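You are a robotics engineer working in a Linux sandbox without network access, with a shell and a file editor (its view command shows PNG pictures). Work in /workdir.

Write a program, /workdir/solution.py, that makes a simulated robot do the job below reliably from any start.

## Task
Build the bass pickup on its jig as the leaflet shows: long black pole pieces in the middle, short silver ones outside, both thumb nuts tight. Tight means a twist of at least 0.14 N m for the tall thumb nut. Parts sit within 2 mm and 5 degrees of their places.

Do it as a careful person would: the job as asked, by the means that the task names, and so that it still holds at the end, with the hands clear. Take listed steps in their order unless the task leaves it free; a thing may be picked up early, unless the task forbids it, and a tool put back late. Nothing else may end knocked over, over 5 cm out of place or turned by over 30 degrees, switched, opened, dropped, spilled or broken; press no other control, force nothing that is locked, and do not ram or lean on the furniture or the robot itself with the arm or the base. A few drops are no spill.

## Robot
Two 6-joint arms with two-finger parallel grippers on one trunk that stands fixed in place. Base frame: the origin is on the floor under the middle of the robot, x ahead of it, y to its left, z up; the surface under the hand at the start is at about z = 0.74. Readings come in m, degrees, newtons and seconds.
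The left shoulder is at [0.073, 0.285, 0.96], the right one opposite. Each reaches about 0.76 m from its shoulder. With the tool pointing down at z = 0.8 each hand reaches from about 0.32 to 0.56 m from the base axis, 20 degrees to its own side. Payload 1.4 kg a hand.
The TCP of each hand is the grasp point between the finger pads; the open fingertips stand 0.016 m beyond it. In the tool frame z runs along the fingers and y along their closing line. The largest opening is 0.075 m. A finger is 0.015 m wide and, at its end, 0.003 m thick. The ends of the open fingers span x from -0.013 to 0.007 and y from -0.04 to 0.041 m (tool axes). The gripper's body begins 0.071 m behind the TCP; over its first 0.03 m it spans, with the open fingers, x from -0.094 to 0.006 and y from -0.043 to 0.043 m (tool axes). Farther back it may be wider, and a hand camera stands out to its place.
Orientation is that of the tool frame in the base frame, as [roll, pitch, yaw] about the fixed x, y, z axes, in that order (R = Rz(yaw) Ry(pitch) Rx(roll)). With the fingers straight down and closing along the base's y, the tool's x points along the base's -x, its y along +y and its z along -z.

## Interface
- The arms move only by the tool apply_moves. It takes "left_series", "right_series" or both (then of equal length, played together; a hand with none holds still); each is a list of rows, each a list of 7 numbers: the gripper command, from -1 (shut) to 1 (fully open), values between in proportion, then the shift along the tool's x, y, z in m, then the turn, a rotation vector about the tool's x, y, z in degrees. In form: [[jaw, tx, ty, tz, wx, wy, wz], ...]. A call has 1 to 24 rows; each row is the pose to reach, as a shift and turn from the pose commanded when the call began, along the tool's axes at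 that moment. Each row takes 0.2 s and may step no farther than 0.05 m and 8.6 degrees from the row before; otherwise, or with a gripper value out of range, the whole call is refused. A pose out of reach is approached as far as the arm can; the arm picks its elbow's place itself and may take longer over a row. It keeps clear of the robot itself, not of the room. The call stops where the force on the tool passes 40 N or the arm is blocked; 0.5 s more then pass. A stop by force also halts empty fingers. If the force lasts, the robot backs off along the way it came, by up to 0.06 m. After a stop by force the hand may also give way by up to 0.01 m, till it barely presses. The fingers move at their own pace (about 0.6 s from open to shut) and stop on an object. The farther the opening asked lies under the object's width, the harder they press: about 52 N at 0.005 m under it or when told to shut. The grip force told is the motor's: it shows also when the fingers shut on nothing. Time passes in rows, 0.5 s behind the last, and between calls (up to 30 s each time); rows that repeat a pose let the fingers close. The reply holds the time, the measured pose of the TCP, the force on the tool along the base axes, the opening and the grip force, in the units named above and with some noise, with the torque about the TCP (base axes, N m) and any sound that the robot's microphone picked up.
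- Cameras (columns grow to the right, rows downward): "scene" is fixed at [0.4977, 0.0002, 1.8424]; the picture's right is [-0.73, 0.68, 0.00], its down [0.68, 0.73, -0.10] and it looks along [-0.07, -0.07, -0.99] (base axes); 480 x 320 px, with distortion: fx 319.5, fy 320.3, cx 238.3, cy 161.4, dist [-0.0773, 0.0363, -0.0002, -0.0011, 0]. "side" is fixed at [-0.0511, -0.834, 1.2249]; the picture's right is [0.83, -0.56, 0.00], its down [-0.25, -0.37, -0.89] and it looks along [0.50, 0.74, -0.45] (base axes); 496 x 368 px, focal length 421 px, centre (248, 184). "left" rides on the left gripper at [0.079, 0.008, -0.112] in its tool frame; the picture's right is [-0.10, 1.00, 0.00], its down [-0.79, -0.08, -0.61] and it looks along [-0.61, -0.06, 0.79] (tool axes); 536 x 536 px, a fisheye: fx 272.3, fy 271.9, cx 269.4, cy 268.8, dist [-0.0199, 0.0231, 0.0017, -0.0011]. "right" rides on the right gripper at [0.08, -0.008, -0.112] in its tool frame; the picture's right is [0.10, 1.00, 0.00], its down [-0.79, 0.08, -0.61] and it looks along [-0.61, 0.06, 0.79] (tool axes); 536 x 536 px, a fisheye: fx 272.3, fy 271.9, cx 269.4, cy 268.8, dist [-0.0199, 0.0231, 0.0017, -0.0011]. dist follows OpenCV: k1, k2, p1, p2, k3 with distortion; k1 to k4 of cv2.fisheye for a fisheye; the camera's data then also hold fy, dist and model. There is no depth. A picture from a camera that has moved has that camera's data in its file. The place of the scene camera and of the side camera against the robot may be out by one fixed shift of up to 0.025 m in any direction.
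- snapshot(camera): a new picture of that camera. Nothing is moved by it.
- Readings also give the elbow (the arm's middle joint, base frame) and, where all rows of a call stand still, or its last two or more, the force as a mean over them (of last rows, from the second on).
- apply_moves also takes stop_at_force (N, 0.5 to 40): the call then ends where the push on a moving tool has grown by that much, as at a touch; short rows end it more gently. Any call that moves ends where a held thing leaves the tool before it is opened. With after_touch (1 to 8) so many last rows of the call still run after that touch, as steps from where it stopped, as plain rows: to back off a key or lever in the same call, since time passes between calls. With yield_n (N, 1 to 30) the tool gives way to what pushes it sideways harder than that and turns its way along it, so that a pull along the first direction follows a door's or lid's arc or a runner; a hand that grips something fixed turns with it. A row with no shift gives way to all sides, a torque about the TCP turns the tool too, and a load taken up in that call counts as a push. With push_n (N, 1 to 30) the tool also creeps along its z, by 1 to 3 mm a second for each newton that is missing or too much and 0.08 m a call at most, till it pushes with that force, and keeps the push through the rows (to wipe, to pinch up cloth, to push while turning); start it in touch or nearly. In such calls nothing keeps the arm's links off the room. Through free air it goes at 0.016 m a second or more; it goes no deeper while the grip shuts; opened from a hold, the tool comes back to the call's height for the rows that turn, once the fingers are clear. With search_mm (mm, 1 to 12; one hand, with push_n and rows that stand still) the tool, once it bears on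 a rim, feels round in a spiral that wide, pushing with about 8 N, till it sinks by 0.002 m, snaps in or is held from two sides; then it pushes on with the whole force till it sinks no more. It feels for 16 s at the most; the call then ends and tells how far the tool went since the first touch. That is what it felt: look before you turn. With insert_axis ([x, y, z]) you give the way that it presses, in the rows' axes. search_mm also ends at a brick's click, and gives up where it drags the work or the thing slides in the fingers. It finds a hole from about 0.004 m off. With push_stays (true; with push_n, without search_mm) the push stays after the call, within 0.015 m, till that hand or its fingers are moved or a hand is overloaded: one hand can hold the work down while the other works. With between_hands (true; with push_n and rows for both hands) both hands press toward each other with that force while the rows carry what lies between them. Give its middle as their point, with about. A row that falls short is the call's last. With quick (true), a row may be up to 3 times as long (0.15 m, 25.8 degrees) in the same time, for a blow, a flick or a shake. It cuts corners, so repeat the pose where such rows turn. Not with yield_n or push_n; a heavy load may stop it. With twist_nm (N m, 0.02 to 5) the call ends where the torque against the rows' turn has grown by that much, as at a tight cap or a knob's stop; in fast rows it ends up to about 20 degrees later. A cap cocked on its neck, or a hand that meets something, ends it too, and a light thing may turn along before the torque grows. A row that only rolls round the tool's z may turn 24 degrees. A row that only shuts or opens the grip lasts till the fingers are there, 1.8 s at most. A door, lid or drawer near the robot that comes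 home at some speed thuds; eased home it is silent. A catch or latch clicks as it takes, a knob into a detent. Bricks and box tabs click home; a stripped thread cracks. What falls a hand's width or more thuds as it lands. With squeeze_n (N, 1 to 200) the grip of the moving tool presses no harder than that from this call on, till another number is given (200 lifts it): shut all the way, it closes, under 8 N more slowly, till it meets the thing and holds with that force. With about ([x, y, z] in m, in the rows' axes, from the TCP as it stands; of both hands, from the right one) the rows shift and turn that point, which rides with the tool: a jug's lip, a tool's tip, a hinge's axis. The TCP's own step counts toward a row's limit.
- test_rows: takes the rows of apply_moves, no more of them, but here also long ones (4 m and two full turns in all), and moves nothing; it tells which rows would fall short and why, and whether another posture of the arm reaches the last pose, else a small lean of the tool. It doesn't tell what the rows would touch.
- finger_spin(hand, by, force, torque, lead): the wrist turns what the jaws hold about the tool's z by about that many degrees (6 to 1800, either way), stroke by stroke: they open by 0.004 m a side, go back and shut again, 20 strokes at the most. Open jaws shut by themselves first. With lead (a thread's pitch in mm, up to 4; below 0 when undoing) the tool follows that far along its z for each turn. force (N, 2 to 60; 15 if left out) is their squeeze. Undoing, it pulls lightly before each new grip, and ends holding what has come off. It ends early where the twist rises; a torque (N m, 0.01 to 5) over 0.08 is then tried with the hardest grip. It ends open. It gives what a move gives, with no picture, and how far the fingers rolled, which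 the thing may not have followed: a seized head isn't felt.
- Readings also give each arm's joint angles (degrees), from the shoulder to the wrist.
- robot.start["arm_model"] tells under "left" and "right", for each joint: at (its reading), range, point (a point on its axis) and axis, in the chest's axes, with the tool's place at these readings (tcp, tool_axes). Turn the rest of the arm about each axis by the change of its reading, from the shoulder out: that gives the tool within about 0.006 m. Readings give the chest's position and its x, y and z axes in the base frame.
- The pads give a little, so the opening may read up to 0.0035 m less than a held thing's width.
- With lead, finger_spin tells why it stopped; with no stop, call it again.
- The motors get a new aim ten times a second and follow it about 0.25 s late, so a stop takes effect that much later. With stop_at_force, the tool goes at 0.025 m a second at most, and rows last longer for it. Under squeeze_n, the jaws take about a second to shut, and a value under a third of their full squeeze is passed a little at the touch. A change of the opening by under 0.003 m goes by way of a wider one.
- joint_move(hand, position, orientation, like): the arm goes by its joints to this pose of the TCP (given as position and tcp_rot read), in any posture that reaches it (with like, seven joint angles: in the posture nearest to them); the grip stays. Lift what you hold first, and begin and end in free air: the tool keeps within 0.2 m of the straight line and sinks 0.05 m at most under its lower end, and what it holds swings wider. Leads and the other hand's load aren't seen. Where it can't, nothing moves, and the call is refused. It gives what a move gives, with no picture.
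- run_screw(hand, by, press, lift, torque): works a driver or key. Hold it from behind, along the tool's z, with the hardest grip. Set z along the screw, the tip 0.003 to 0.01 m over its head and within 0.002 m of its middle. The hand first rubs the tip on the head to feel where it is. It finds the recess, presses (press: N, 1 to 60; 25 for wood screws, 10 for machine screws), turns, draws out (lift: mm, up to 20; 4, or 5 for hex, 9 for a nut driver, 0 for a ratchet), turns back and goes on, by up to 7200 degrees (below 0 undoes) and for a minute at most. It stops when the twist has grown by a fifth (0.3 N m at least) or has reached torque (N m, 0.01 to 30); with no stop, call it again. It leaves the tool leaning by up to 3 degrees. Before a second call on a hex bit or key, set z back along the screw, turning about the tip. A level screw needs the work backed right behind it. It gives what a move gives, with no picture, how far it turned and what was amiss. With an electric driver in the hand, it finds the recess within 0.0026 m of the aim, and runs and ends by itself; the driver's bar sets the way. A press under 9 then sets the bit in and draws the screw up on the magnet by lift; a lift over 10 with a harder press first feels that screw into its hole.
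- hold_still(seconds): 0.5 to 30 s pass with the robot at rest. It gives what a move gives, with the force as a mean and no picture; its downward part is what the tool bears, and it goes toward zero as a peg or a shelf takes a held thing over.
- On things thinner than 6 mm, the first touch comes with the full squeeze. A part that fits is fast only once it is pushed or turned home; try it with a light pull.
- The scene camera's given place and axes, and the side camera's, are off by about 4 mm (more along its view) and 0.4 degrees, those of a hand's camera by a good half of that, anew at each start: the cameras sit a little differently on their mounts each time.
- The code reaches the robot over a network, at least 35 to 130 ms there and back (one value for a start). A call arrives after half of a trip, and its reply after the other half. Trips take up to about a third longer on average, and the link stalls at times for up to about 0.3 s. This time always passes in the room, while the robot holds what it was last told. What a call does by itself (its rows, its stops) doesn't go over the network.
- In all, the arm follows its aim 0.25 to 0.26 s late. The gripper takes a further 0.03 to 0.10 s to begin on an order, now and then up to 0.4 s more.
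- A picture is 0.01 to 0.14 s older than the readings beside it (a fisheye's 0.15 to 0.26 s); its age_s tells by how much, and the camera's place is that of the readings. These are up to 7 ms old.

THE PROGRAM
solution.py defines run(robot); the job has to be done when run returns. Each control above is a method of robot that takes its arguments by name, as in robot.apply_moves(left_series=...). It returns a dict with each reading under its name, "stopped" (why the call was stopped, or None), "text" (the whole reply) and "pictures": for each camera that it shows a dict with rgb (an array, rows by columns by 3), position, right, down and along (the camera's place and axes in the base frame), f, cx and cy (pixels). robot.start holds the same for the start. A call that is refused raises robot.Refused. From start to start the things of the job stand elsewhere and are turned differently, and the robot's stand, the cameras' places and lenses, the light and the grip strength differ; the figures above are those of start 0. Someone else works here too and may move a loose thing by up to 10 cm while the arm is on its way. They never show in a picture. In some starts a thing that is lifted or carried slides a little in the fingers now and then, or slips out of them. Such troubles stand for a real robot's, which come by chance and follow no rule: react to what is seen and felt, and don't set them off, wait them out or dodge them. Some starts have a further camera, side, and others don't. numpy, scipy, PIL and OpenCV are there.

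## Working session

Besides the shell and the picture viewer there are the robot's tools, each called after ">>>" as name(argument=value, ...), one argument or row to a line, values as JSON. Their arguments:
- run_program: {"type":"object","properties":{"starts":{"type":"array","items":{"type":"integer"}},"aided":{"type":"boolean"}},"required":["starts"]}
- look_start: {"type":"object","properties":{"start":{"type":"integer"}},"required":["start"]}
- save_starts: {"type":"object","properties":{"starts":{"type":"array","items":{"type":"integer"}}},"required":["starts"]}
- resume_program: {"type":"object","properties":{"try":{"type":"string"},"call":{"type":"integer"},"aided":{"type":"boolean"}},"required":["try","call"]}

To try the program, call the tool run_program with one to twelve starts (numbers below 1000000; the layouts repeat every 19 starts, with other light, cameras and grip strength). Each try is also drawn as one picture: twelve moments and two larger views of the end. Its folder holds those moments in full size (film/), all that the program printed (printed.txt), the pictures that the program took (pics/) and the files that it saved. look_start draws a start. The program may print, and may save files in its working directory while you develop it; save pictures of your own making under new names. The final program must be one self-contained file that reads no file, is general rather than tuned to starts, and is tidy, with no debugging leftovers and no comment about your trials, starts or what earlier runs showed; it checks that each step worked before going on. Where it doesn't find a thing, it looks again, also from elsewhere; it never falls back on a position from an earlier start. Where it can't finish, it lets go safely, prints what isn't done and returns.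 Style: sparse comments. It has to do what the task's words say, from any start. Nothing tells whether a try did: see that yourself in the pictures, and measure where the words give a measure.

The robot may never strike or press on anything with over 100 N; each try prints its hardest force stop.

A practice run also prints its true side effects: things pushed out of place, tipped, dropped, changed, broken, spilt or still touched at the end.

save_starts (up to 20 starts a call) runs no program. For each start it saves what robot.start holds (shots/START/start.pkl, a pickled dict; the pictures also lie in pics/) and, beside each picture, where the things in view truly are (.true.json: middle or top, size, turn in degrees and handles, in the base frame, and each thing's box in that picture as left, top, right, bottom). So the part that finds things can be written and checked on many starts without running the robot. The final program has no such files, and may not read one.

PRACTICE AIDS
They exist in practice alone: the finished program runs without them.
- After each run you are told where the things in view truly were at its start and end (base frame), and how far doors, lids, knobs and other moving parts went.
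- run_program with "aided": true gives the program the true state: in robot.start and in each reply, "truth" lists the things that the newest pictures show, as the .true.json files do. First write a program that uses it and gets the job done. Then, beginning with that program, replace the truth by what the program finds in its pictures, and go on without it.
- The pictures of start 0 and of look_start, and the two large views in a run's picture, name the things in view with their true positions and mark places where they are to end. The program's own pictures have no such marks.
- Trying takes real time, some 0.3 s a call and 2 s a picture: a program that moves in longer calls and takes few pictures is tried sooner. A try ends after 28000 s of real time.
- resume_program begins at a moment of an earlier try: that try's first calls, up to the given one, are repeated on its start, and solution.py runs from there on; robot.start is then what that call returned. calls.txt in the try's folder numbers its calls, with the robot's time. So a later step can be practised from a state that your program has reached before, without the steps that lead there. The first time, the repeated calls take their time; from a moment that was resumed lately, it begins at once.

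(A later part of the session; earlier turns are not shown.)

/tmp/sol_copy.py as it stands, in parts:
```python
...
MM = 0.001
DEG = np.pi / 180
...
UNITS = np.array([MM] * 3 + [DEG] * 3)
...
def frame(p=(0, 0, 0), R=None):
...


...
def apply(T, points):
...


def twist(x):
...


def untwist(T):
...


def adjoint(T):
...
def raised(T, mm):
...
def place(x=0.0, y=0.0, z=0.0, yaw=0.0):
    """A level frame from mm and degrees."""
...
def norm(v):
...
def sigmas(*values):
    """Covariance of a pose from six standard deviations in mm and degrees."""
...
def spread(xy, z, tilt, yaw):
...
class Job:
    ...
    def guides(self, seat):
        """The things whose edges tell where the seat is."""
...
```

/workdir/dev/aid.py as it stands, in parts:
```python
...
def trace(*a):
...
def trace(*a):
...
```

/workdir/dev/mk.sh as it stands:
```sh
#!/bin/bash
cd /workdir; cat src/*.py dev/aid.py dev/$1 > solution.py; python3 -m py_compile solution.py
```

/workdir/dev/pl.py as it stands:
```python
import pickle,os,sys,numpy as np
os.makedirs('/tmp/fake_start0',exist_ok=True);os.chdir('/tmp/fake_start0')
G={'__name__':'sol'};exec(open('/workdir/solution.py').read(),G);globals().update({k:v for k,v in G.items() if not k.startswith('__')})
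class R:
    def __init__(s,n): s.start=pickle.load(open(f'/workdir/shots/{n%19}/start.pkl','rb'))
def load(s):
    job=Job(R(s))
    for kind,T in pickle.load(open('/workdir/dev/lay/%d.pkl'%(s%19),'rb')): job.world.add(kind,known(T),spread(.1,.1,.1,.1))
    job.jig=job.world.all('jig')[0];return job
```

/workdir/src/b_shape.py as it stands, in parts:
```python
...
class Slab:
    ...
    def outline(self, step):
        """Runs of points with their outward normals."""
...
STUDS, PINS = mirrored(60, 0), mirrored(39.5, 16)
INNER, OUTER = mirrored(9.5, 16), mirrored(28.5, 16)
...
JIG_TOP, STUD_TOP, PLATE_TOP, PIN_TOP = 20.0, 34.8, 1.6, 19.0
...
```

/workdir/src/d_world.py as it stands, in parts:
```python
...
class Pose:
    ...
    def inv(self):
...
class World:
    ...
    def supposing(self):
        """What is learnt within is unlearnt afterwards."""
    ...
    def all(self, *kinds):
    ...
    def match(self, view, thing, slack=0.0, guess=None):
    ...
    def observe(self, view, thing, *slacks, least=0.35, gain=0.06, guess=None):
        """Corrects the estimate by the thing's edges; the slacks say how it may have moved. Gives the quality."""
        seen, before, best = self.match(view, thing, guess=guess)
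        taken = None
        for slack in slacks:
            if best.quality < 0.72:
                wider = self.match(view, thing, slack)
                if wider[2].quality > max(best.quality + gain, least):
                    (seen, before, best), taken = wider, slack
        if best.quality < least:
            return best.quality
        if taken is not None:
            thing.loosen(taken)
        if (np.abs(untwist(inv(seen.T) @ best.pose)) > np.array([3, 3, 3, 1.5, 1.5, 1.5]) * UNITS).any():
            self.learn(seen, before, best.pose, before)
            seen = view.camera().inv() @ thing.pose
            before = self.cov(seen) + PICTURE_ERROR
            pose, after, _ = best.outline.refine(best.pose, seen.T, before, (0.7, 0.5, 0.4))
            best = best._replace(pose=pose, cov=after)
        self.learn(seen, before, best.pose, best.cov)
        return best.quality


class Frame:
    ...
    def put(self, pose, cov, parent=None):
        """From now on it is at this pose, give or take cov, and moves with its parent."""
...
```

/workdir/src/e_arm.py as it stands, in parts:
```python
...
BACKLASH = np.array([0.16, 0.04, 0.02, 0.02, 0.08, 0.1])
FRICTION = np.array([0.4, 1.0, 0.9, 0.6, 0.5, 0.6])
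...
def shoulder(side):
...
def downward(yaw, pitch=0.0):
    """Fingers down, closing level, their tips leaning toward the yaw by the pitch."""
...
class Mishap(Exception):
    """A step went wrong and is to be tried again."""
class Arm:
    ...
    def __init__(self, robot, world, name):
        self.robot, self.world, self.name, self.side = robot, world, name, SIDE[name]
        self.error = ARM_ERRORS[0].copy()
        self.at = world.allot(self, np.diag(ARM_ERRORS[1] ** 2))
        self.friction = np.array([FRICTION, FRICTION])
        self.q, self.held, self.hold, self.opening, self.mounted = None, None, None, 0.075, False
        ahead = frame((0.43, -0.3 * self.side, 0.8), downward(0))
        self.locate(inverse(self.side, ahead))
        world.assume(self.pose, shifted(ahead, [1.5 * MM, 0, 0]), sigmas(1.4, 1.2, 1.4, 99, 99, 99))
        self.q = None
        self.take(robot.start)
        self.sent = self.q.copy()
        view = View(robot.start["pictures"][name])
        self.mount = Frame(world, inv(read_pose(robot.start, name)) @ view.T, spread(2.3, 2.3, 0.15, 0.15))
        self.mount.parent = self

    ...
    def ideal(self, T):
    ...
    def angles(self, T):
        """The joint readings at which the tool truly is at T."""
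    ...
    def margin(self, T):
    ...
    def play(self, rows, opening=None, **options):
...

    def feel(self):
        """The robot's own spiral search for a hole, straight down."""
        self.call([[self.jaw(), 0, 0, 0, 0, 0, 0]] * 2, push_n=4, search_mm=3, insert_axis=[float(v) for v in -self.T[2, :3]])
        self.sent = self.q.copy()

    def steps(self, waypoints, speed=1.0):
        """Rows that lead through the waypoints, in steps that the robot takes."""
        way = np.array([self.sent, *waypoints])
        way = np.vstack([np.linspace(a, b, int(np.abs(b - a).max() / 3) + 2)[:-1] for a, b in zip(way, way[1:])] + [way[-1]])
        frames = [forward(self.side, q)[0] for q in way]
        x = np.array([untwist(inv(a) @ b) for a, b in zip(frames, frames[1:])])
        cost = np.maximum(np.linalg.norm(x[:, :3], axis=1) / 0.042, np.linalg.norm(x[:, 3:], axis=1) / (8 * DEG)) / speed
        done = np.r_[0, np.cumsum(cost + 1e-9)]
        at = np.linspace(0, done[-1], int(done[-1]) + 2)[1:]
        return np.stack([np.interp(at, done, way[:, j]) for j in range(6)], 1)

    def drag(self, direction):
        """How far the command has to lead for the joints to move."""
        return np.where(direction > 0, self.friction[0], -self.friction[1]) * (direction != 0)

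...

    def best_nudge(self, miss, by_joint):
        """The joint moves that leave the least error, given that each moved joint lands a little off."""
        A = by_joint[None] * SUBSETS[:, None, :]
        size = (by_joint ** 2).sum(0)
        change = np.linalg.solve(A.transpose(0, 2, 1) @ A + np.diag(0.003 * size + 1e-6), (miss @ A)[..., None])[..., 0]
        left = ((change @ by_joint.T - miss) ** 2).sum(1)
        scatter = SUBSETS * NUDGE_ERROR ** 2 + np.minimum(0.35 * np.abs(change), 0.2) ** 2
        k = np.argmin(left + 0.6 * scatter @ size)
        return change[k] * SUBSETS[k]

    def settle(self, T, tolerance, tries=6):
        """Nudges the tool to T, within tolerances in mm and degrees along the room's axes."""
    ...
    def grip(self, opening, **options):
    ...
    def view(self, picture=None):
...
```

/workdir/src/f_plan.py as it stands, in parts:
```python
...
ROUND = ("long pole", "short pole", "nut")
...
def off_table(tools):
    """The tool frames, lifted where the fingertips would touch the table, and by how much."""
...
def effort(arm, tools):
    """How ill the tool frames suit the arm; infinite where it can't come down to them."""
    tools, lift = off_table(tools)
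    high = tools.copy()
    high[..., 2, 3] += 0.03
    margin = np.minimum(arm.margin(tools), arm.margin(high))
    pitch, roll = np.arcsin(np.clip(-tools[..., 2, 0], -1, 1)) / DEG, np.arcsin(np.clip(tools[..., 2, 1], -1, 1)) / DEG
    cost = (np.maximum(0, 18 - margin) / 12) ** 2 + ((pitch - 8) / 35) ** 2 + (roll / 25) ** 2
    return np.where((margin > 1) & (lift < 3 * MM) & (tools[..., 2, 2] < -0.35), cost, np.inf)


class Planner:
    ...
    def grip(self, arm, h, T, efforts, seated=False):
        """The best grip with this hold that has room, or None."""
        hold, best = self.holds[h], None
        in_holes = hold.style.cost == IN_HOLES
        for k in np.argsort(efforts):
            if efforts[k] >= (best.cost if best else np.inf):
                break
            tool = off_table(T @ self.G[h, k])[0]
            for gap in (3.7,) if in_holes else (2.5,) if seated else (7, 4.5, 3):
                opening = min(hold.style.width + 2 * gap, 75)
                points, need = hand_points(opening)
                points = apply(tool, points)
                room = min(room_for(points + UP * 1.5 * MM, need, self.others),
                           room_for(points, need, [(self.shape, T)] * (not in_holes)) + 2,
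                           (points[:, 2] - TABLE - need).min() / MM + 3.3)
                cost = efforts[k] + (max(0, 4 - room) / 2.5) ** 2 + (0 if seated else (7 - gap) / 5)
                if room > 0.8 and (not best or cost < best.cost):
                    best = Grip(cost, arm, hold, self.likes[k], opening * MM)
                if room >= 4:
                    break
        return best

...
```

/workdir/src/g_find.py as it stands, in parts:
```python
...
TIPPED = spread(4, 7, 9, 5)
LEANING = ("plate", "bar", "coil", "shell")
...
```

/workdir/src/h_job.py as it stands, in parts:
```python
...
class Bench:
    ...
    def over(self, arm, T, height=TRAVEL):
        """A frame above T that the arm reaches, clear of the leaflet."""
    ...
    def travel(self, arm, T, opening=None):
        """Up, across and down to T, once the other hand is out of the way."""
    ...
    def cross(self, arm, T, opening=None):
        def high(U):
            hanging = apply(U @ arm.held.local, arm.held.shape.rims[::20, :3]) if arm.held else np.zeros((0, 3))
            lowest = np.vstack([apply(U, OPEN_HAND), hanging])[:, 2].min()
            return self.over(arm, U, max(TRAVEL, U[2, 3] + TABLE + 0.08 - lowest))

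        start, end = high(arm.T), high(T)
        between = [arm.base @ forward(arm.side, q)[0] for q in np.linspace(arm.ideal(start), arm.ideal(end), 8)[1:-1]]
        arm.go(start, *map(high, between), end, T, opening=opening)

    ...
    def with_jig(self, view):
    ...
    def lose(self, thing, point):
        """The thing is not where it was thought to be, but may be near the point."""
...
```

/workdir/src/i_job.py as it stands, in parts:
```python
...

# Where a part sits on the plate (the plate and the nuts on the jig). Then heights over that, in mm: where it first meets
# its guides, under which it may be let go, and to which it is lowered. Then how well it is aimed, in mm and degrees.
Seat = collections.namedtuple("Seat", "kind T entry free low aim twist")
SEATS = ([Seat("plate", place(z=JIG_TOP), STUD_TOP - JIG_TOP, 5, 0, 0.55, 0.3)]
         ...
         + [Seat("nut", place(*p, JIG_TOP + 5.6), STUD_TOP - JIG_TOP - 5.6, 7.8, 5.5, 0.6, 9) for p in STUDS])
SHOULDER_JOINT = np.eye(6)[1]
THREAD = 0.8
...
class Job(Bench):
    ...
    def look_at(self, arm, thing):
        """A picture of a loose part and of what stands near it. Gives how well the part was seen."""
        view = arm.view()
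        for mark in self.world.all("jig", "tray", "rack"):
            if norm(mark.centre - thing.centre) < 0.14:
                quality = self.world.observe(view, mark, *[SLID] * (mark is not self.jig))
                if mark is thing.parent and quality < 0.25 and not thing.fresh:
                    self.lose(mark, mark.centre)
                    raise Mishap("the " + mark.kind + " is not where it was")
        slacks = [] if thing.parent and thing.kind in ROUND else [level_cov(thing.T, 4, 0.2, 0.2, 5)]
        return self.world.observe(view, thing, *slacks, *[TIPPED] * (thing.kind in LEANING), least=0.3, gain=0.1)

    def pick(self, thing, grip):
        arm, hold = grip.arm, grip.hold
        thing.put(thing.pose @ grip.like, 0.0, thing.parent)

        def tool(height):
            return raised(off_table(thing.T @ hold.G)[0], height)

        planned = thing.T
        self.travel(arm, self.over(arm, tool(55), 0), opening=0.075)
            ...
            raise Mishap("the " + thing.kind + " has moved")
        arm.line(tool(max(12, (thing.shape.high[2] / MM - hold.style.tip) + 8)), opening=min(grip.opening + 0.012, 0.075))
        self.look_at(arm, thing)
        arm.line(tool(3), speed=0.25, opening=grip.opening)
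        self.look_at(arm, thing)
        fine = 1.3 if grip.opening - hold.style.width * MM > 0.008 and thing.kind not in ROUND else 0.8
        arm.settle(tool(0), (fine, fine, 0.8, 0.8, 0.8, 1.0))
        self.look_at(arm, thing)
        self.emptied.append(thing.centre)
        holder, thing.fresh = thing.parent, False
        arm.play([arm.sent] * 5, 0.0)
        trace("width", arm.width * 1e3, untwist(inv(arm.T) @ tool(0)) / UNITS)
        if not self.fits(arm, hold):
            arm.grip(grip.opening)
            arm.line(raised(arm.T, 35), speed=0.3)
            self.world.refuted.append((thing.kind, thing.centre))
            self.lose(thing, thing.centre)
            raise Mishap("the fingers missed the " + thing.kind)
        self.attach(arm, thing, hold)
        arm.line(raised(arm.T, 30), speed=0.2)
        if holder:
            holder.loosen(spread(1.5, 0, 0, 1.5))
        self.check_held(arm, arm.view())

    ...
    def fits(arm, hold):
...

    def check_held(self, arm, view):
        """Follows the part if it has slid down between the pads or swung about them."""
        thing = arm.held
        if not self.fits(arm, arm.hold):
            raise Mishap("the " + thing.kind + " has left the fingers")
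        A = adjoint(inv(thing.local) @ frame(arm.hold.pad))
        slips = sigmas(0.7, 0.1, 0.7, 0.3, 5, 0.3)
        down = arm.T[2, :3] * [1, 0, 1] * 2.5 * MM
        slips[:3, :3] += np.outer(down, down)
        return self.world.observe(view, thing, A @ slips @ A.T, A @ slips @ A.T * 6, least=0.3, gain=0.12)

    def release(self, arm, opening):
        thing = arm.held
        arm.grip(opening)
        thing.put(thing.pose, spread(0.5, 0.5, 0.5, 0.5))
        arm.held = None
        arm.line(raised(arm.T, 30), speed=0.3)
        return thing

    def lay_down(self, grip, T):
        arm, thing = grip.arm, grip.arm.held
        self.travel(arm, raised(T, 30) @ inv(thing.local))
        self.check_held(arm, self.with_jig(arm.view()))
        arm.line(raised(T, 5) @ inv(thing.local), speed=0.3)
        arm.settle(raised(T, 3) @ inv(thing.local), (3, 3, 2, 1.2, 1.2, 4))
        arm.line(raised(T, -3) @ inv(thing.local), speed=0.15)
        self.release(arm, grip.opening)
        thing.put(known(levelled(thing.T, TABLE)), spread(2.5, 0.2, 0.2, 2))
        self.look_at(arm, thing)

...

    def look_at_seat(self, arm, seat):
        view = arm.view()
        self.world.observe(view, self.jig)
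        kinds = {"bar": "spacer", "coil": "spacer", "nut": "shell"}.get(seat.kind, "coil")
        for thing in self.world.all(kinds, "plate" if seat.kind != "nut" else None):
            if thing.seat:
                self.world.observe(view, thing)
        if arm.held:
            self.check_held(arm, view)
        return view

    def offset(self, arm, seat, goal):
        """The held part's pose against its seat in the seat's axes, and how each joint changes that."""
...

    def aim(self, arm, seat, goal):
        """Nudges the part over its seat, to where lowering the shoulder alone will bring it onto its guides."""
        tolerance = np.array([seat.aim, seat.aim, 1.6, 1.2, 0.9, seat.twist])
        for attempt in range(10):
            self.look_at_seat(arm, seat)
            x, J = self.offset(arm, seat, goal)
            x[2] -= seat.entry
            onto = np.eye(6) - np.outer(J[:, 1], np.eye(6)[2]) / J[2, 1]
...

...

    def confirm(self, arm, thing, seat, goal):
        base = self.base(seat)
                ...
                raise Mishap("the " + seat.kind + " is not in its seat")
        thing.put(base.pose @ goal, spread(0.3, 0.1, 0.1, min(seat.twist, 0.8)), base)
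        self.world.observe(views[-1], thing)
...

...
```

```bash
cd /workdir/dev; ./mk.sh x4.py; cat > p10.py <<'EOF'
from pl import *
import json,glob
job=load(0)
js=[]
for s in range(19):
    f=glob.glob(f'/workdir/shots/{s}/pics/*scene.true.json')+glob.glob(f'/workdir/shots/{s}/*scene.true.json')
    js.append(f)
print(js[0])
for jx,jy in ((.55,0),(.55,.04),(.55,-.08),(.55,.12),(.5,0),(.5,.12),(.45,0)):
    for name,yaws in (('along y',(90,-90)),('along x',(0,))):
        row=[]
        for pitch in (0,10,20,30,40,50,60):
            best=(-1,0)
            for arm in job.arms:
                for yaw in yaws:
                    T=frame((jx,jy,.775),downward(yaw,pitch));q=arm.ideal(T)
                    if arm.margin(T)>3 and q[2]>best[0]: best=(q[2],arm.margin(T))
            row.append('%3.0f/%2.0f'%best)
        print(jx,jy,name,*row)
EOF
python3 p10.py; python3 - <<'EOF'
import pickle
L=pickle.load(open('/workdir/dev/jigposes2.pkl','rb'));print(L if len(str(L))<1500 else str(L)[:1500])
EOF
```

```text
['/workdir/shots/0/pics/000_scene.true.json']
0.55 0 along y  -1/ 0  -1/ 0  -1/ 0  -1/ 0  45/15  57/27  66/33
0.55 0 along x  -1/ 0  -1/ 0  -1/ 0  52/23  71/41  84/54  93/55
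0.55 0.04 along y  -1/ 0  -1/ 0  -1/ 0  41/11  53/24  62/33  69/31
0.55 0.04 along x  -1/ 0  -1/ 0  40/11  65/36  81/51  93/63 102/58
0.55 -0.08 along y  38/ 8  -1/ 0  38/ 8  51/21  59/29  65/35  69/30
0.55 -0.08 along x  -1/ 0  -1/ 0  55/25  74/45  89/60 100/66 109/55
0.55 0.12 along y  49/13  37/ 7  48/19  56/27  62/33  66/36  68/29
0.55 0.12 along x  -1/ 0  35/ 5  64/34  82/52  95/66 106/68 115/51
0.5 0 along y  -1/ 0  -1/ 0  48/18  62/32  72/43  80/44  87/34
0.5 0 along x  -1/ 0  -1/ 0  55/26  73/44  87/57  97/58 105/52
0.5 0.12 along y  75/11  68/ 7  75/43  80/48  84/46  87/39  89/29
0.5 0.12 along x  42/13  67/38  84/55  98/69 110/65 119/55 127/45
0.45 0 along y  39/10  59/29  72/42  82/53  90/54  98/45 104/36
0.45 0 along x  -1/ 0  58/29  75/46  88/59  99/62 108/55 115/48
[('007_start4', 'left', array([ 52.25025028,  60.88870151,  37.81258733,  73.52369427,
       117.439131  ,  79.41663317]), array([ 1.,  1., -1.,  1.,  1.,  1.]), array([[-0.09768049, -0.78585546, -0.61064697,  0.07641988],
       [ 0.99521714, -0.07784995, -0.05901035,  0.00791614],
       [-0.00116523, -0.6134905 ,  0.78970124, -0.11067732],
       [ 0.        ,  0.        ,  0.        ,  1.        ]]), array([[ 0.93142486,  0.3623597 ,  0.03381076,  0.03510582],
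       [ 0.12620119, -0.40873205,  0.90388681, -0.09785103],
       [ 0.3413517 , -0.8376357 , -0.42643342,  0.23859675],
       [ 0.        ,  0.        ,  0.        ,  1.        ]]), array([[ 1.43042123e-08, -1.84319421e-08, -2.17607324e-08,
        -1.28595867e-07, -1.44992860e-07,  8.93840598e-08],
       [-1.84319421e-08,  5.50584447e-08,  5.78317722e-08,
         5.00433512e-07,  3.87874799e-07, -2.51912621e-07],
       [-2.17607324e-08,  5.78317722e-08,  7.17356212e-08,
         4.09201556e-07,  4.71935345e-07, -3.15482948e-07],
       [-1.28595867e-07,  5.00433512e-07,  4.09201556e-07,
         9.71052194e-06,  2.81819139e-06, -1.80461622e-06],
       [-1.44992860e-07,  3.87874799e-07,  4.71935345e-07,
         2.81819139e-06,  7.45286310e-06, -4.64859629e-06],
       [ 8.93840598e-08, -2.51912621e-07, -3.15482948e-07,
        -1.80461622e-06, -4.64859629e-06,  4.24289090e-06]]), 0.7252564712646501), ('007_start4', 'left', array([ 53.59909665,  51.71224454,  58.09259661,  64.4759325 ,
       119.01085884,  
```

```bash
cd /workdir/dev; cat > p11.py <<'EOF'
from pl import *
import json,glob
for s in range(19):
    J=json.load(open(f'/workdir/shots/{s}/pics/000_scene.true.json'))
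    J=J if isinstance(J,list) else list(J.values())[0]
    try: L=[(k,T) for k,T in pickle.load(open('/workdir/dev/lay/%d.pkl'%s,'rb')) if k=='jig']
    except Exception: L=[]
    print(s,[ (T[:2,3]*1e3).round() for k,T in L],[ (t['name'],t.get('middle')) for t in J if 'jig' in t['name']])
EOF
python3 p11.py; for r in ../runs/01[1-5]*; do grep -ho "jig([^)]*)" $r/dbg.txt 2>/dev/null | head -1 | sed "s|^|$(basename $r) |"; done | tr '\n' ' '
```

```text
011_start4 jig(446,-35,0.0,90,0.0) 011_start6 jig(452,128,0.0,90,0.0) 014_start13 jig(500,69,0.7,90,0.1) 014_start15 jig(451,19,0.4,90,0.0) 014_start20 jig(449,-30,0.5,90,0.0) 014_start39 jig(449,-30,0.5,90,0.1) 015_start0 jig(499,-80,-0.8,90,0.0) 015_start13 jig(500,69,-0.7,90,0.1) 015_start17 jig(450,-80,-0.6,90,0.1) 015_start2 jig(499,-29,-1.0,90,0.1) 015_start3 jig(550,120,-1.0,90,0.1) 015_start6 jig(450,121,-0.9,90,0.1) Traceback (most recent call last):
  File "/workdir/dev/p11.py", line 8, in <module>
    print(s,[ (T[:2,3]*1e3).round() for k,T in L],[ (t['name'],t.get('middle')) for t in J if 'jig' in t['name']])
                                                                                         ^
TypeError: 'float' object is not iterable
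```

```bash
cd /workdir/dev; cat > p11.py <<'EOF'
from pl import *
import json,glob
for s in range(19):
    try: L=[(k,T) for k,T in pickle.load(open('/workdir/dev/lay/%d.pkl'%s,'rb')) if k=='jig']
    except Exception: L=[]
    print(s,[ (T[:2,3]*1e3).round() for k,T in L], end='; ')
J=json.load(open(f'/workdir/shots/4/pics/000_scene.true.json'));print(str(J)[:600])
EOF
python3 p11.py; cat lay.py | head -30
```

```text
0 [array([499., -80.])]; 1 [array([449., -30.])]; 2 [array([499., -30.])]; 3 [array([549., 120.])]; 4 []; 5 [array([451., -30.])]; 6 []; 7 [array([450., 120.])]; 8 [array([550., -29.])]; 9 [array([500.,  70.])]; 10 [array([498.,  20.])]; 11 []; 12 []; 13 [array([500.,  69.])]; 14 []; 15 [array([450.,  20.])]; 16 [array([450.,  20.])]; 17 [array([449., -77.])]; 18 []; {'time_s': 0.0, 'things': [{'name': 'pickup base plate', 'centre': [0.559, -0.023, 0.749], 'size': [0.137, 0.059, 0.019], 'yaw': 48.0, 'tilt': 0, 'foot_top_z': [0.74, 0.759], 'box': [198, 150, 225, 192]}, {'name': 'ferrite bar', 'centre': [0.325, -0.111, 0.743], 'size': [0.069, 0.021, 0.006], 'yaw': 38.0, 'tilt': 0, 'foot_top_z': [0.74, 0.746], 'box': [259, 106, 274, 127]}, {'name': 'maple spacer', 'centre': [0.437, 0.207, 0.757], 'size': [0.008, 0.048, 0.006], 'yaw': 0.0, 'tilt': 0, 'foot_top_z': [0.754, 0.76], 'box': [274, 214, 283, 230]}, {'name': 'pickup coil', 'centre': [0.618, 0.246, 0.7
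from rep import *
L={}
for s in range(19):
    tt=[t for f in glob.glob('/workdir/shots/%d/pics/*.true.json'%s) for t in json.load(open(f))['things']]
    if glob.glob('/workdir/runs/013_start%d'%s): tt+=truths('013_start%d'%s)
    tt=list({(t['name'],tuple(np.round(t['centre'],2))):t for t in tt}.values())
    L[s]=tt
    c=collections.Counter(KINDS.get(t['name'],t['name']) for t in tt)
    print(s,{k:LOOKS[k].count-c[k] for k in LOOKS if c[k]!=LOOKS[k].count and k!='leaflet'},[(t['name'][:9],t['centre'],t['yaw']) for t in tt if t['name'] not in KINDS])
pickle.dump(L,open('layouts.pkl','wb'))
```

```bash
cd /workdir/dev; cat > p10.py <<'EOF'
from pl import *
job=load(0)
P=(-50,-40,-30,-20,-10,0,10,20,30,40,50);print(' '*20,*['%6d'%p for p in P])
for jx,jy in ((.55,-.03),(.55,.12),(.5,0.02),(.5,-.03),(.5,.07),(.5,-.08),(.45,0.02),(.45,.12)):
    for name,yaws in (('along y',(90,-90)),):
        row=[]
        for pitch in P:
            best=(-1,0)
            for arm in job.arms:
                for yaw in yaws:
                    T=frame((jx,jy,.775),downward(yaw,pitch));q=arm.ideal(T)
                    if arm.margin(T)>2 and q[2]>best[0]: best=(q[2],arm.margin(T))
            row.append('%3.0f/%2.0f'%best)
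        print('%5.2f %5.2f'%(jx,jy),name,*row)
EOF
python3 p10.py; cat ../runs/015_start3/dbg.txt | grep "way\|DONE" | cut -c1-160
```

```text
                        -50    -40    -30    -20    -10      0     10     20     30     40     50
 0.55 -0.03 along y  65/ 8  62/ 9  57/ 9  49/ 8  36/ 6  -1/ 0  -1/ 0  -1/ 0  37/ 8  52/22  61/32
 0.55  0.12 along y  64/24  64/22  63/20  60/18  56/15  49/13  37/ 7  48/19  56/27  62/33  66/36
 0.50  0.02 along y  86/ 4  83/ 5  79/ 5  74/ 4  66/ 2  -1/ 0  36/ 7  54/25  66/37  75/46  82/43
 0.50 -0.03 along y  87/ 6  84/ 7  80/ 7  75/ 5  68/ 3  -1/ 0  41/12  57/28  68/39  77/47  83/42
 0.50  0.07 along y  87/13  86/13  83/12  80/10  74/ 8  67/ 5  56/27  67/37  75/45  81/50  86/41
 0.50 -0.08 along y  87/15  86/15  84/13  81/12  76/ 9  69/ 6  59/ 3  68/39  76/47  82/50  87/40
 0.45  0.02 along y  -1/ 0 101/ 3  97/ 3  -1/ 0  -1/ 0  50/20  65/36  76/47  86/56  93/53 100/44
 0.45  0.12 along y 103/22 103/20 103/18 101/15  97/12  93/ 9  87/ 5  93/52  98/50 102/48 105/39
  30 way plate(433,448,0.1,55,0.1) <left w34@39 p10 y180 o48 c0.0> <left w34@39 p10 y0 o40 c0.0> False
  62 DONE 0 plate
  63 way spacer(535,341,13.9,88,0.3) <left w8@0 p10 y180 o22 c0.0> <left w8@0 p10 y180 o13 c0.5> False
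 168 way spacer(537,406,14.2,88,0.3) <left w8@0 p10 y180 o22 c0.0> <left w8@0 p10 y180 o13 c0.5> False
 193 DONE 1 spacer
    checkpoint(job, i); job.fill(seat); trace('DONE', i, seat.kind)
    thing, way, via = self.choose(seat)
```

```bash
cd /workdir/dev; sed -n '/ 110 width/,/ 163 DONE/p' ../runs/015_start13/dbg.txt | cut -c1-170 | head -50; python3 ov.py 015_start13 123 125 127 132 135 160 -z 2.2
```

```text
 110 width 6.7 [-3.1  -1.05  1.16  0.6  -0.12  0.2 ]
 114    see left spacer:0.62(0.4,0.2)
 116    see left jig:0.73(1.0,0.1) plate:0.50(0.4,0.1) spacer:0.57(0.0,0.1)
 116    see left jig:0.70(0.6,0.1) plate:0.52(0.1,0.1) spacer:0.63(0.0,0.0)
 116 aim [ 1.9   2.73  5.17 -0.17  0.18  0.07] [-0.72 -7.33 -1.23 -0.1  -0.75 -0.07]
 118    see left jig:0.71(0.5,0.1) plate:0.49(0.5,0.0) spacer:0.55(0.0,0.1)
 118 aim [ 2.25 -1.8   4.38 -1.33  0.21  0.01] [-1.89  2.01 -0.74  0.9  -0.7  -0.01]
 120    see left jig:0.71(0.5,0.2) plate:0.56(0.5,0.0) spacer:0.67(0.0,0.0)
 120 aim [-0.85  0.45  1.78 -0.77  0.95 -0.2 ] [ 2.78 -1.56  0.89  0.55 -1.25  0.2 ]
 122    see left jig:0.72(0.6,0.1) plate:0.59(0.5,0.0) spacer:0.58(0.0,0.1)
 122 aim [ 1.62 -1.27  4.29 -1.26  0.22 -0.25] [-0.68  0.98 -0.68  0.85 -0.7   0.25]
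 125    see left jig:0.71(1.4,0.1) plate:0.63(0.2,0.1) spacer:0.68(0.0,0.1)
 125 sunk [ 0.4   0.16 12.52 -0.99  0.74 -0.16] -3.08
 127    see left jig:0.66(0.8,0.1) plate:0.54(0.3,0.1) spacer**:0.59(4.8,0.5)
 127 sunk [ 2.37  0.48  5.16 -0.81 -0.2  -0.62] 0.16
 129    see left jig:0.66(1.3,0.2) plate:0.57(0.3,0.1) spacer:0.63(0.1,0.4)
 129 sunk [ 2.73  0.32  5.06 -0.62 -0.24 -0.11] 0.06
 130   ! apply_moves None ['the left tool went since the first touch: [-0.0001, 0.0001, 0.0]']
 132    see left jig:0.66(1.3,0.2) plate:0.50(0.5,0.1) spacer:0.63(0.1,0.2)
 132 sunk [ 3.19  0.07  4.92 -0.69 -0.83  0.2 ] -0.08
 133   ! apply_moves None ['the left tool went since the first touch: [0.0001, 0.0, 0.0]']
 137    see left jig:0.64(0.6,0.2) plate:0.25(0.2,0.0) spacer*:0.60(4.5,0.5)
 137    see left jig:0.66(0.2,0.1) plate:0.26(0.0,0.0) spacer:0.61(0.4,0.2)
 137 aim [-1.23  0.52 -2.13 -0.2   0.8   0.43] [ 1.15 -0.22  3.33  0.27 -0.67 -0.43]
 139    see left jig:0.67(0.5,0.1) plate:0.25(0.0,0.0) spacer:0.63(0.2,0.1)
 139 aim [-1.26  0.54 -2.71 -0.3   0.86  0.29] [ 0.85 -0.04  3.7   0.38 -0.67 -0.29]
 141    see left jig:0.66(0.5,0.1) plate:0.26(0.0,0.0) spacer:0.63(0.1,0.1)
 141 aim [-1.28  0.52 -2.95 -0.36  0.89  0.16] [ 0.73  0.1   3.85  0.44 -0.67 -0.16]
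 143    see left jig:0.68(0.7,0.1) plate:0.36(0.1,0.0) spacer:0.63(0.1,0.0)
 143 aim [-0.92  0.45 -5.02 -0.48  0.7   0.03] [-1.29  1.07  5.14  0.64 -0.24 -0.02]
 145    see left jig:0.71(0.4,0.1) plate:0.46(0.2,0.1) spacer:0.66(0.0,0.0)
 145 aim [-0.84  0.2  -6.91 -0.66  0.58  0.09] [-2.67  2.32  6.32  0.89  0.09 -0.09]
 147    see left jig:0.69(0.7,0.1) plate:0.63(0.2,0.0) spacer:0.61(0.1,0.1)
 147 aim [-0.66  0.07 -9.49 -0.92  0.36  0.08] [-4.72  3.65  7.93  1.22  0.6  -0.07]
 149    see left jig:0.68(0.6,0.1) plate:0.62(0.2,0.0) spacer:0.57(0.1,0.1)
 149 aim [ -0.74  -0.02 -10.65  -1.06   0.25   0.01] [-5.33  4.32  8.66  1.4   0.84 -0.01]
 151    see left jig:0.68(0.6,0.1) plate:0.63(0.1,0.0) spacer:0.58(0.1,0.0)
 151 aim [ -0.8    0.03 -10.95  -1.16   0.21   0.08] [-5.41  4.35  8.84  1.49  0.92 -0.07]
 153    see left jig:0.69(0.3,0.1) plate:0.63(0.1,0.0) spacer:0.60(0.1,0.1)
 153 aim [ -0.87   0.08 -10.94  -1.2    0.23   0.04] [-5.26  4.24  8.84  1.53  0.9  -0.03]
 155    see left jig:0.69(0.4,0.1) plate:0.62(0.1,0.0) spacer:0.55(0.1,0.1)
 155 aim [ -1.06  -0.   -11.66  -1.34   0.19   0.08] [-5.37  4.7   9.29  1.69  1.02 -0.07]
 158    see left jig:0.68(0.5,0.1) plate:0.60(0.1,0.0) spacer:0.53(0.1,0.0)
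 158 sunk [-1.06 -0.1   1.78 -1.56  0.02  0.54] -13.82
 160    see left jig:0.67(1.1,0.2) plate:0.62(0.1,0.0) spacer:0.53(0.1,0.1)
 160 sunk [-1.01 -0.05  1.79 -0.26  0.14  0.22] -3.21
 163    see left jig:0.69(2.5,0.2) plate:0.57(0.1,0.1) spacer:0.59(0.1,1.2) spacer:0.63(0.2,1.7)
 163 sits spacer [0.59 0.63] [ 0.03  0.14 -0.06  0.54 -0.66 -1.43]
 163    see left spacer:0.59(0.1,1.2)
 163 DONE 2 spacer
```

View /workdir/v/a.png

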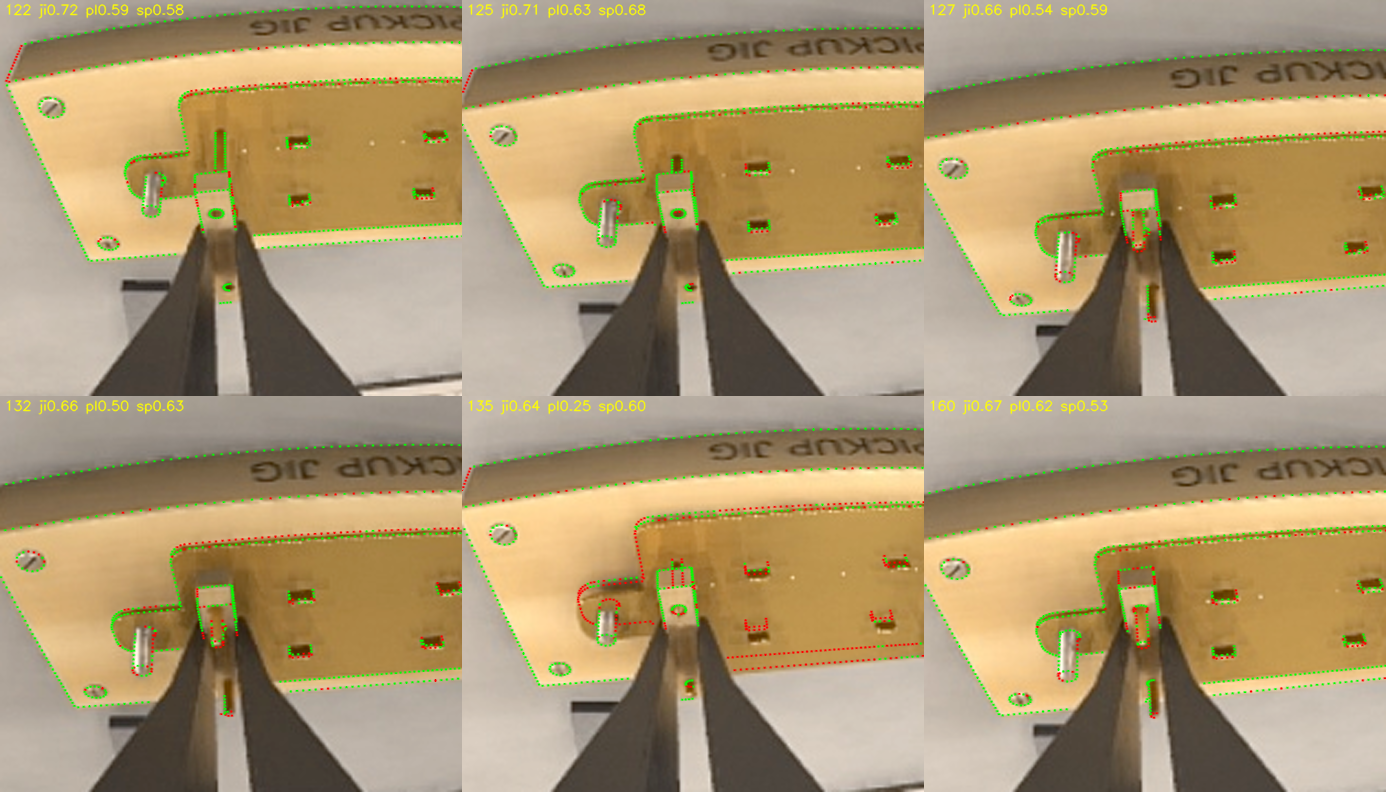

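```bash
cd /workdir; python3 - <<'EOF'
import re
def sub(f,a,b,n=1):
    s=open(f).read(); assert s.count(a)>=1,(f,a); open(f,'w').write(s.replace(a,b) if n==0 else s.replace(a,b,n))
f='src/d_world.py'
sub(f,'''                wider = self.match(view, thing, slack)
                if wider[2].quality > max(best.quality + gain, least):
''','''                wider = self.match(view, thing, slack)
                shown = min(1.0, (len(wider[2].outline.p) + 1) / (len(best.outline.p) + 1))
                if wider[2].quality * shown > max(best.quality + gain, least):
''')
f='src/e_arm.py'
sub(f,"        self.friction = np.array([FRICTION, FRICTION])\n","        self.friction, self.extra = np.array([FRICTION, FRICTION]), np.zeros((2, 6))\n")
s=open(f).read()
a=s.index('    def feel(self):');b=s.index('    def steps(');s=s[:a]+s[b:]
a=s.index('    def drag(');b=s.index('    def best_nudge(')
s=s[:a]+'''    def drag(self, direction, extra=0.0):
        """How far the command has to lead for the joints to move."""
        ahead, back = self.friction + extra
        return np.where(direction > 0, ahead, -back) * (direction != 0)

    @staticmethod
    def lack(direction, short):
        """What each joint's lead lacked, in either direction."""
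        return np.array([np.clip(sign * short, -0.4, 0.4) * (direction == sign) for sign in (1, -1)])

    def go(self, *frames, speed=1.0, opening=None, free=False):
        """Through the frames by the joints, leading each joint by its friction, which moves in free air teach."""
        goals = [self.angles(T) for T in frames]
        rows = self.steps(goals, speed)
        last = goals[-1] - (goals[-2] if len(goals) > 1 else self.q)
        direction = np.sign(last) * (np.abs(last) > 0.3)
        lead = goals[-1] + self.drag(direction) * 0.85
        self.play([*rows[:-1], goals[-1], lead, lead, goals[-1]], opening)
        self.extra *= 0.6
        if free:
            lack = self.lack(direction * (np.abs(last) > 2), goals[-1] - self.q)
            self.friction = np.clip(self.friction + 0.2 * lack, 0.6 * FRICTION, 1.5 * FRICTION)

    def line(self, T, speed=0.5, opening=None):
        x = untwist(inv(self.T) @ T)
        count = int(norm(x[:3]) / 0.015) + 1
        self.go(*[self.T @ twist(x * (i + 1) / count) for i in range(count)], speed=speed, opening=opening)

    def nudge(self, change):
        """Small joint moves: a short kick frees a joint from its friction for a moment."""
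        direction = np.sign(change)
        change = change + (direction * BACKLASH + self.error[12:18]).clip(-2 * BACKLASH, 2 * BACKLASH) * (direction != 0)
        goal, drag, far = self.q + change, self.drag(direction, self.extra), np.abs(change) > 0.55
        kick = np.where(far, goal + 0.85 * drag, self.q + drag + 2.5 * change)
        rows = [*self.steps([np.where(far, kick, self.q)])] * int(far.any())
        self.play([*rows, kick, goal, goal])
        self.extra = np.clip(0.9 * self.extra + 0.5 * self.lack(direction, goal - self.q), -0.4 * FRICTION, 0.4 * FRICTION)

'''+s[b:]
open(f,'w').write(s)
f='src/h_job.py'
sub(f,"end, T, opening=opening)","end, T, opening=opening, free=True)")
f='src/f_plan.py'
sub(f,'''    cost = (np.maximum(0, 18 - margin) / 12) ** 2 + ((pitch - 8) / 35) ** 2 + (roll / 25) ** 2
''','''    stretch = np.maximum(0, 88 - arm.ideal(tools)[..., 2])
    cost = (np.maximum(0, 12 - margin) / 8) ** 2 + (stretch / 32) ** 2 + ((pitch - 5) / 35) ** 2 + (roll / 25) ** 2
''')
sub(f,"(3.7,) if in_holes else (2.5,) if seated else (7, 4.5, 3):","(3.7,) if in_holes else (7, 4.5, 2.5 if seated else 3):")
sub(f,"(0 if seated else (7 - gap) / 5)","(7 - gap) / (15 if seated else 5)")
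f='src/i_job.py'
s=open(f).read()
a=s.index('    def pick(');b=s.index('        self.emptied.append')
s=s[:a]+'''    def approach(self, thing, grip):
        """Brings the open fingers round the part, watching it on the way down."""
        arm, style = grip.arm, grip.hold.style
        planned, best = thing.T, 0.0 if thing.fresh else 0.5

        def tool(height):
            return raised(off_table(thing.T @ grip.hold.G)[0], height)

        def watch():
            nonlocal best
            quality = self.look_at(arm, thing)
            if quality < 0.4 * best - 0.02:
                self.lose(thing, thing.centre)
                raise Mishap("the " + thing.kind + " is not where it was")
            if (np.abs(untwist(inv(planned) @ thing.T)) > 10 * UNITS).any():
                raise Mishap("the " + thing.kind + " has moved")
            best = quality

        self.travel(arm, self.over(arm, tool(55), 0), opening=0.075)
        watch()
        arm.line(tool(max(12, thing.shape.high[2] / MM - style.tip + 9)), opening=min(grip.opening + 0.012, 0.075))
        watch()
        across = 1.3 if grip.opening - style.width * MM > 0.008 else 0.8
        arm.settle(raised(levelled_to(tool(0), arm.T), 0), (2 * across, 2 * across, 4, 2, 2, 2), 2)
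        arm.line(tool(3), speed=0.25, opening=grip.opening)
        along = 1.0 if thing.kind in ROUND or thing.kind == "plate" else 2.0
        for attempt in range(4):
            watch()
            miss = np.abs(untwist(inv(arm.T) @ tool(0))) / UNITS
            if attempt and (miss < np.array([along, across, 0.9, 1.2, 1.2, 1.3]) * (1 + 0.35 * attempt)).all():
                break
            arm.settle(tool(0), (along, across, 0.8, 1, 1, 1))
        trace("grasp", untwist(inv(arm.T) @ tool(0)) / UNITS)

    def pick(self, thing, grip):
        arm, hold = grip.arm, grip.hold
        thing.put(thing.pose @ grip.like, 0.0, thing.parent)
        self.approach(thing, grip)
'''.replace("raised(levelled_to(tool(0), arm.T), 0)","tool((arm.T[2, 3] - tool(0)[2, 3]) / MM)")+s[b:]
s=s.replace('''        trace("width", arm.width * 1e3, untwist(inv(arm.T) @ tool(0)) / UNITS)''','''        trace("width", arm.width * 1e3)''')
s=s.replace("*[TIPPED] * (thing.kind in LEANING), least=0.3, gain=0.1)","*[TIPPED] * (thing.kind in LEANING), least=0.22, gain=0.1)")
a=s.index('    def check_held(');b=s.index('    def release(')
s=s[:a]+'''    def check_held(self, arm, view, *slips):
        """Follows the part if it has slipped about the pads in one of these ways."""
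        thing = arm.held
        if not self.fits(arm, arm.hold):
            raise Mishap("the " + thing.kind + " has left the fingers")
        A = adjoint(inv(thing.local) @ frame(arm.hold.pad))
        return self.world.observe(view, thing, *[A @ slip @ A.T for slip in slips], least=0.3, gain=0.13)

    @staticmethod
    def slides(arm):
        """A carried part may slide down between the pads and swing about them."""
        slip, down = sigmas(0.7, 0.1, 0.7, 0.3, 5, 0.3), arm.T[2, :3] * [1, 0, 1] * 2.5 * MM
        slip[:3, :3] += np.outer(down, down)
        return slip, slip * 6

'''+s[b:]
s=s.replace("self.check_held(arm, arm.view())","self.check_held(arm, arm.view(), *self.slides(arm))")
s=s.replace("self.check_held(arm, self.with_jig(arm.view()))","self.check_held(arm, self.with_jig(arm.view()), *self.slides(arm))")
s=s.replace("def look_at_seat(self, arm, seat):","def look_at_seat(self, arm, seat, *slips):").replace("            self.check_held(arm, view)\n","            self.check_held(arm, view, *slips)\n")
a=s.index('    def aim(');b=s.index('    def confirm(')
s=s[:a]+'''    def guided(self, arm, seat, goal):
        """Whether the held part has gone onto its guides."""
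        x = self.offset(arm, seat, goal)[0]
        rise = abs(x[4]) * DEG * arm.held.shape.high[0] / MM / 2
        return x[2] + rise < seat.entry - seat.bite and norm(x[:2]) < 2.8

    def aim(self, arm, seat, goal, aside):
        """Nudges the part over its seat, to where lowering the shoulder alone will bring it onto its guides."""
        tolerance = np.array([seat.aim, seat.aim, 2.4, 1.2, 0.9, seat.twist])
        for attempt in range(10):
            self.look_at_seat(arm, seat, *self.slides(arm))
            x, J = self.offset(arm, seat, goal)
            x[2] -= seat.entry
            onto = np.eye(6) - np.outer(J[:, 1], np.eye(6)[2]) / J[2, 1]
            onto[2] = np.eye(6)[2]
            miss = (np.r_[aside, 4.5, 0, 0, 0] - onto @ x) / tolerance
            trace("aim", x, miss)
            if self.guided(arm, seat, goal) or (np.abs(miss) < 1 + np.array([1, 1, 2, 2, 2, 1]) * 0.12 * (attempt + 1)).all():
                break
            arm.nudge(arm.best_nudge(miss, onto @ J / tolerance[:, None]))

    def tap(self, arm, seat, goal):
        """Lowers the shoulder. Tells whether the part went onto its guides."""
        x, J = self.offset(arm, seat, goal)
        start = arm.q + SHOULDER_JOINT * arm.friction[0, 1]
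        down = start + SHOULDER_JOINT * max(0, x[2] - seat.entry + 4) / -J[2, 1]
        arm.play([*np.linspace(start, down, 4)[1:], down, down])
        for more in (0.35, 0.7):
            if self.offset(arm, seat, goal)[0][2] > seat.entry - seat.bite - 0.8:
                arm.play([down + SHOULDER_JOINT * more] * 3)
        self.look_at_seat(arm, seat, sigmas(0.1, 0.1, 0.1, 0.1, 3, 0.1))
        trace("tap", self.offset(arm, seat, goal)[0] - np.eye(6)[2] * seat.entry, self.guided(arm, seat, goal))
        return self.guided(arm, seat, goal)

    def insert(self, arm, seat, goal):
        def tool(height):
            return raised(self.base(seat).T @ goal, height) @ inv(arm.held.local)

        self.travel(arm, tool(seat.entry + 24))
        self.look_at_seat(arm, seat, *self.slides(arm))
        arm.line(tool(seat.entry + 7), speed=0.25)
        for aside in ASIDE:
            self.aim(arm, seat, goal, aside)
            if self.tap(arm, seat, goal):
                break
            x, J = self.offset(arm, seat, goal)
            arm.nudge(SHOULDER_JOINT * max(5, seat.entry + 5 - x[2]) / J[2, 1])
        else:
            raise Mishap("the " + seat.kind + " does not go into its seat")
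        for deeper in (1.5, 4, 7):
            arm.line(tool(seat.low - deeper), speed=0.12)
            trace("lowered", self.offset(arm, seat, goal)[0])
            if self.offset(arm, seat, goal)[0][2] < seat.free:
                break

    def sits(self, thing, seat, goal, views):
        """Whether the pictures show the part in its seat rather than near it."""
        base, qualities = self.base(seat), []
        for cov in (spread(0.5, 0.3, 0.2, min(seat.twist, 0.8)), spread(2.5, 4, 4, 3)):
            with self.world.supposing():
                thing.put(base.pose @ goal, cov, base)
                qualities.append(np.mean([self.world.observe(view, thing, least=0.2) for view in views]))
                moved = (apply(inv(base.T @ goal) @ thing.T, thing.shape.rims[:, :3]) - thing.shape.rims[:, :3]) / MM
        astray = np.abs(moved).max() > 2.8 and moved[:, 2].min() > -1.5
        trace("sits", thing.kind, np.array(qualities), moved.min(0), moved.max(0))
        return qualities[0] > (max(0.25, qualities[1] - 0.12) if astray else 0.2)

'''+s[b:]
s=s.replace('''# Where a part sits on the plate (the plate and the nuts on the jig). Then heights over that, in mm: where it first meets
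# its guides, under which it may be let go, and to which it is lowered. Then how well it is aimed, in mm and degrees.
Seat = collections.namedtuple("Seat", "kind T entry free low aim twist")''','''# Where a part sits on the plate (the plate and the nuts on the jig). Then, in mm: how high over that it first meets its
# guides, how far it sinks to be on them, under which height it may be let go, and to which it is lowered. Then how well
# it is aimed, in mm and degrees.
Seat = collections.namedtuple("Seat", "kind T entry bite free low aim twist")''')
a=s.index('SEATS = ');b=s.index('SHOULDER_JOINT = ')
s=s[:a]+'''SEATS = ([Seat("plate", place(z=JIG_TOP), STUD_TOP - JIG_TOP, 1.8, 4, 0, 0.55, 0.3)]
         + [Seat("spacer", place(x, 0, PLATE_TOP, 90), PIN_TOP - PLATE_TOP, 1.8, 4, 0, 0.5, 1) for x in (39.5, -39.5)]
         + [Seat("bar", place(z=PLATE_TOP), 3.4, 1.6, 1.8, 0, 0.45, 0.6)]
         + [Seat("coil", place(0, y, 7.6), PIN_TOP - 7.6, 1.8, 3, 0, 0.55, 0.5) for y in (-16, 16)]
         + [Seat("long pole", place(*p, PLATE_TOP), 18.6, 1.8, 9, 4.5, 0.6, 9) for p in INNER]
         + [Seat("short pole", place(*p, PLATE_TOP), 18.6, 1.8, 10, 6.5, 0.6, 9) for p in OUTER]
         + [Seat("shell", place(z=PLATE_TOP), 17.5, 1.8, 3, 0, 0.6, 0.35)]
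         + [Seat("nut", place(*p, JIG_TOP + 5.6), STUD_TOP - JIG_TOP - 5.6, 1.3, 7.8, 5.5, 0.6, 9) for p in STUDS])
ASIDE = [(0, 0)] * 3 + [(1.2, 0), (-1.2, 0), (0, 1.2), (0, -1.2), (0, 0), (1.3, 1.3), (-1.3, -1.3), (1.3, -1.3), (-1.3, 1.3)]
'''+s[b:]
s=s.replace("thing.put(base.pose @ goal, spread(0.3, 0.1, 0.1, min(seat.twist, 0.8)), base)","thing.put(base.pose @ goal, spread(0.4, 0.2, 0.1, min(seat.twist, 0.8)), base)")
open(f,'w').write(s)
EOF
grep -n "def settle" -A10 src/e_arm.py
```

```text
222:    def settle(self, T, tolerance, tries=6):
223-        """Nudges the tool to T, within tolerances in mm and degrees along the room's axes."""
224-        for _ in range(tries):
225-            weigh = np.kron(np.eye(2), self.T[:3, :3]) / (np.array(tolerance) * UNITS)[:, None]
226-            miss = weigh @ untwist(inv(self.T) @ T)
227-            change = self.best_nudge(miss, weigh @ self.J)
228-            if np.abs(miss).max() < 1 or not change.any():
229-                return
230-            self.nudge(change)
231-
232-    def grip(self, opening, **options):
```

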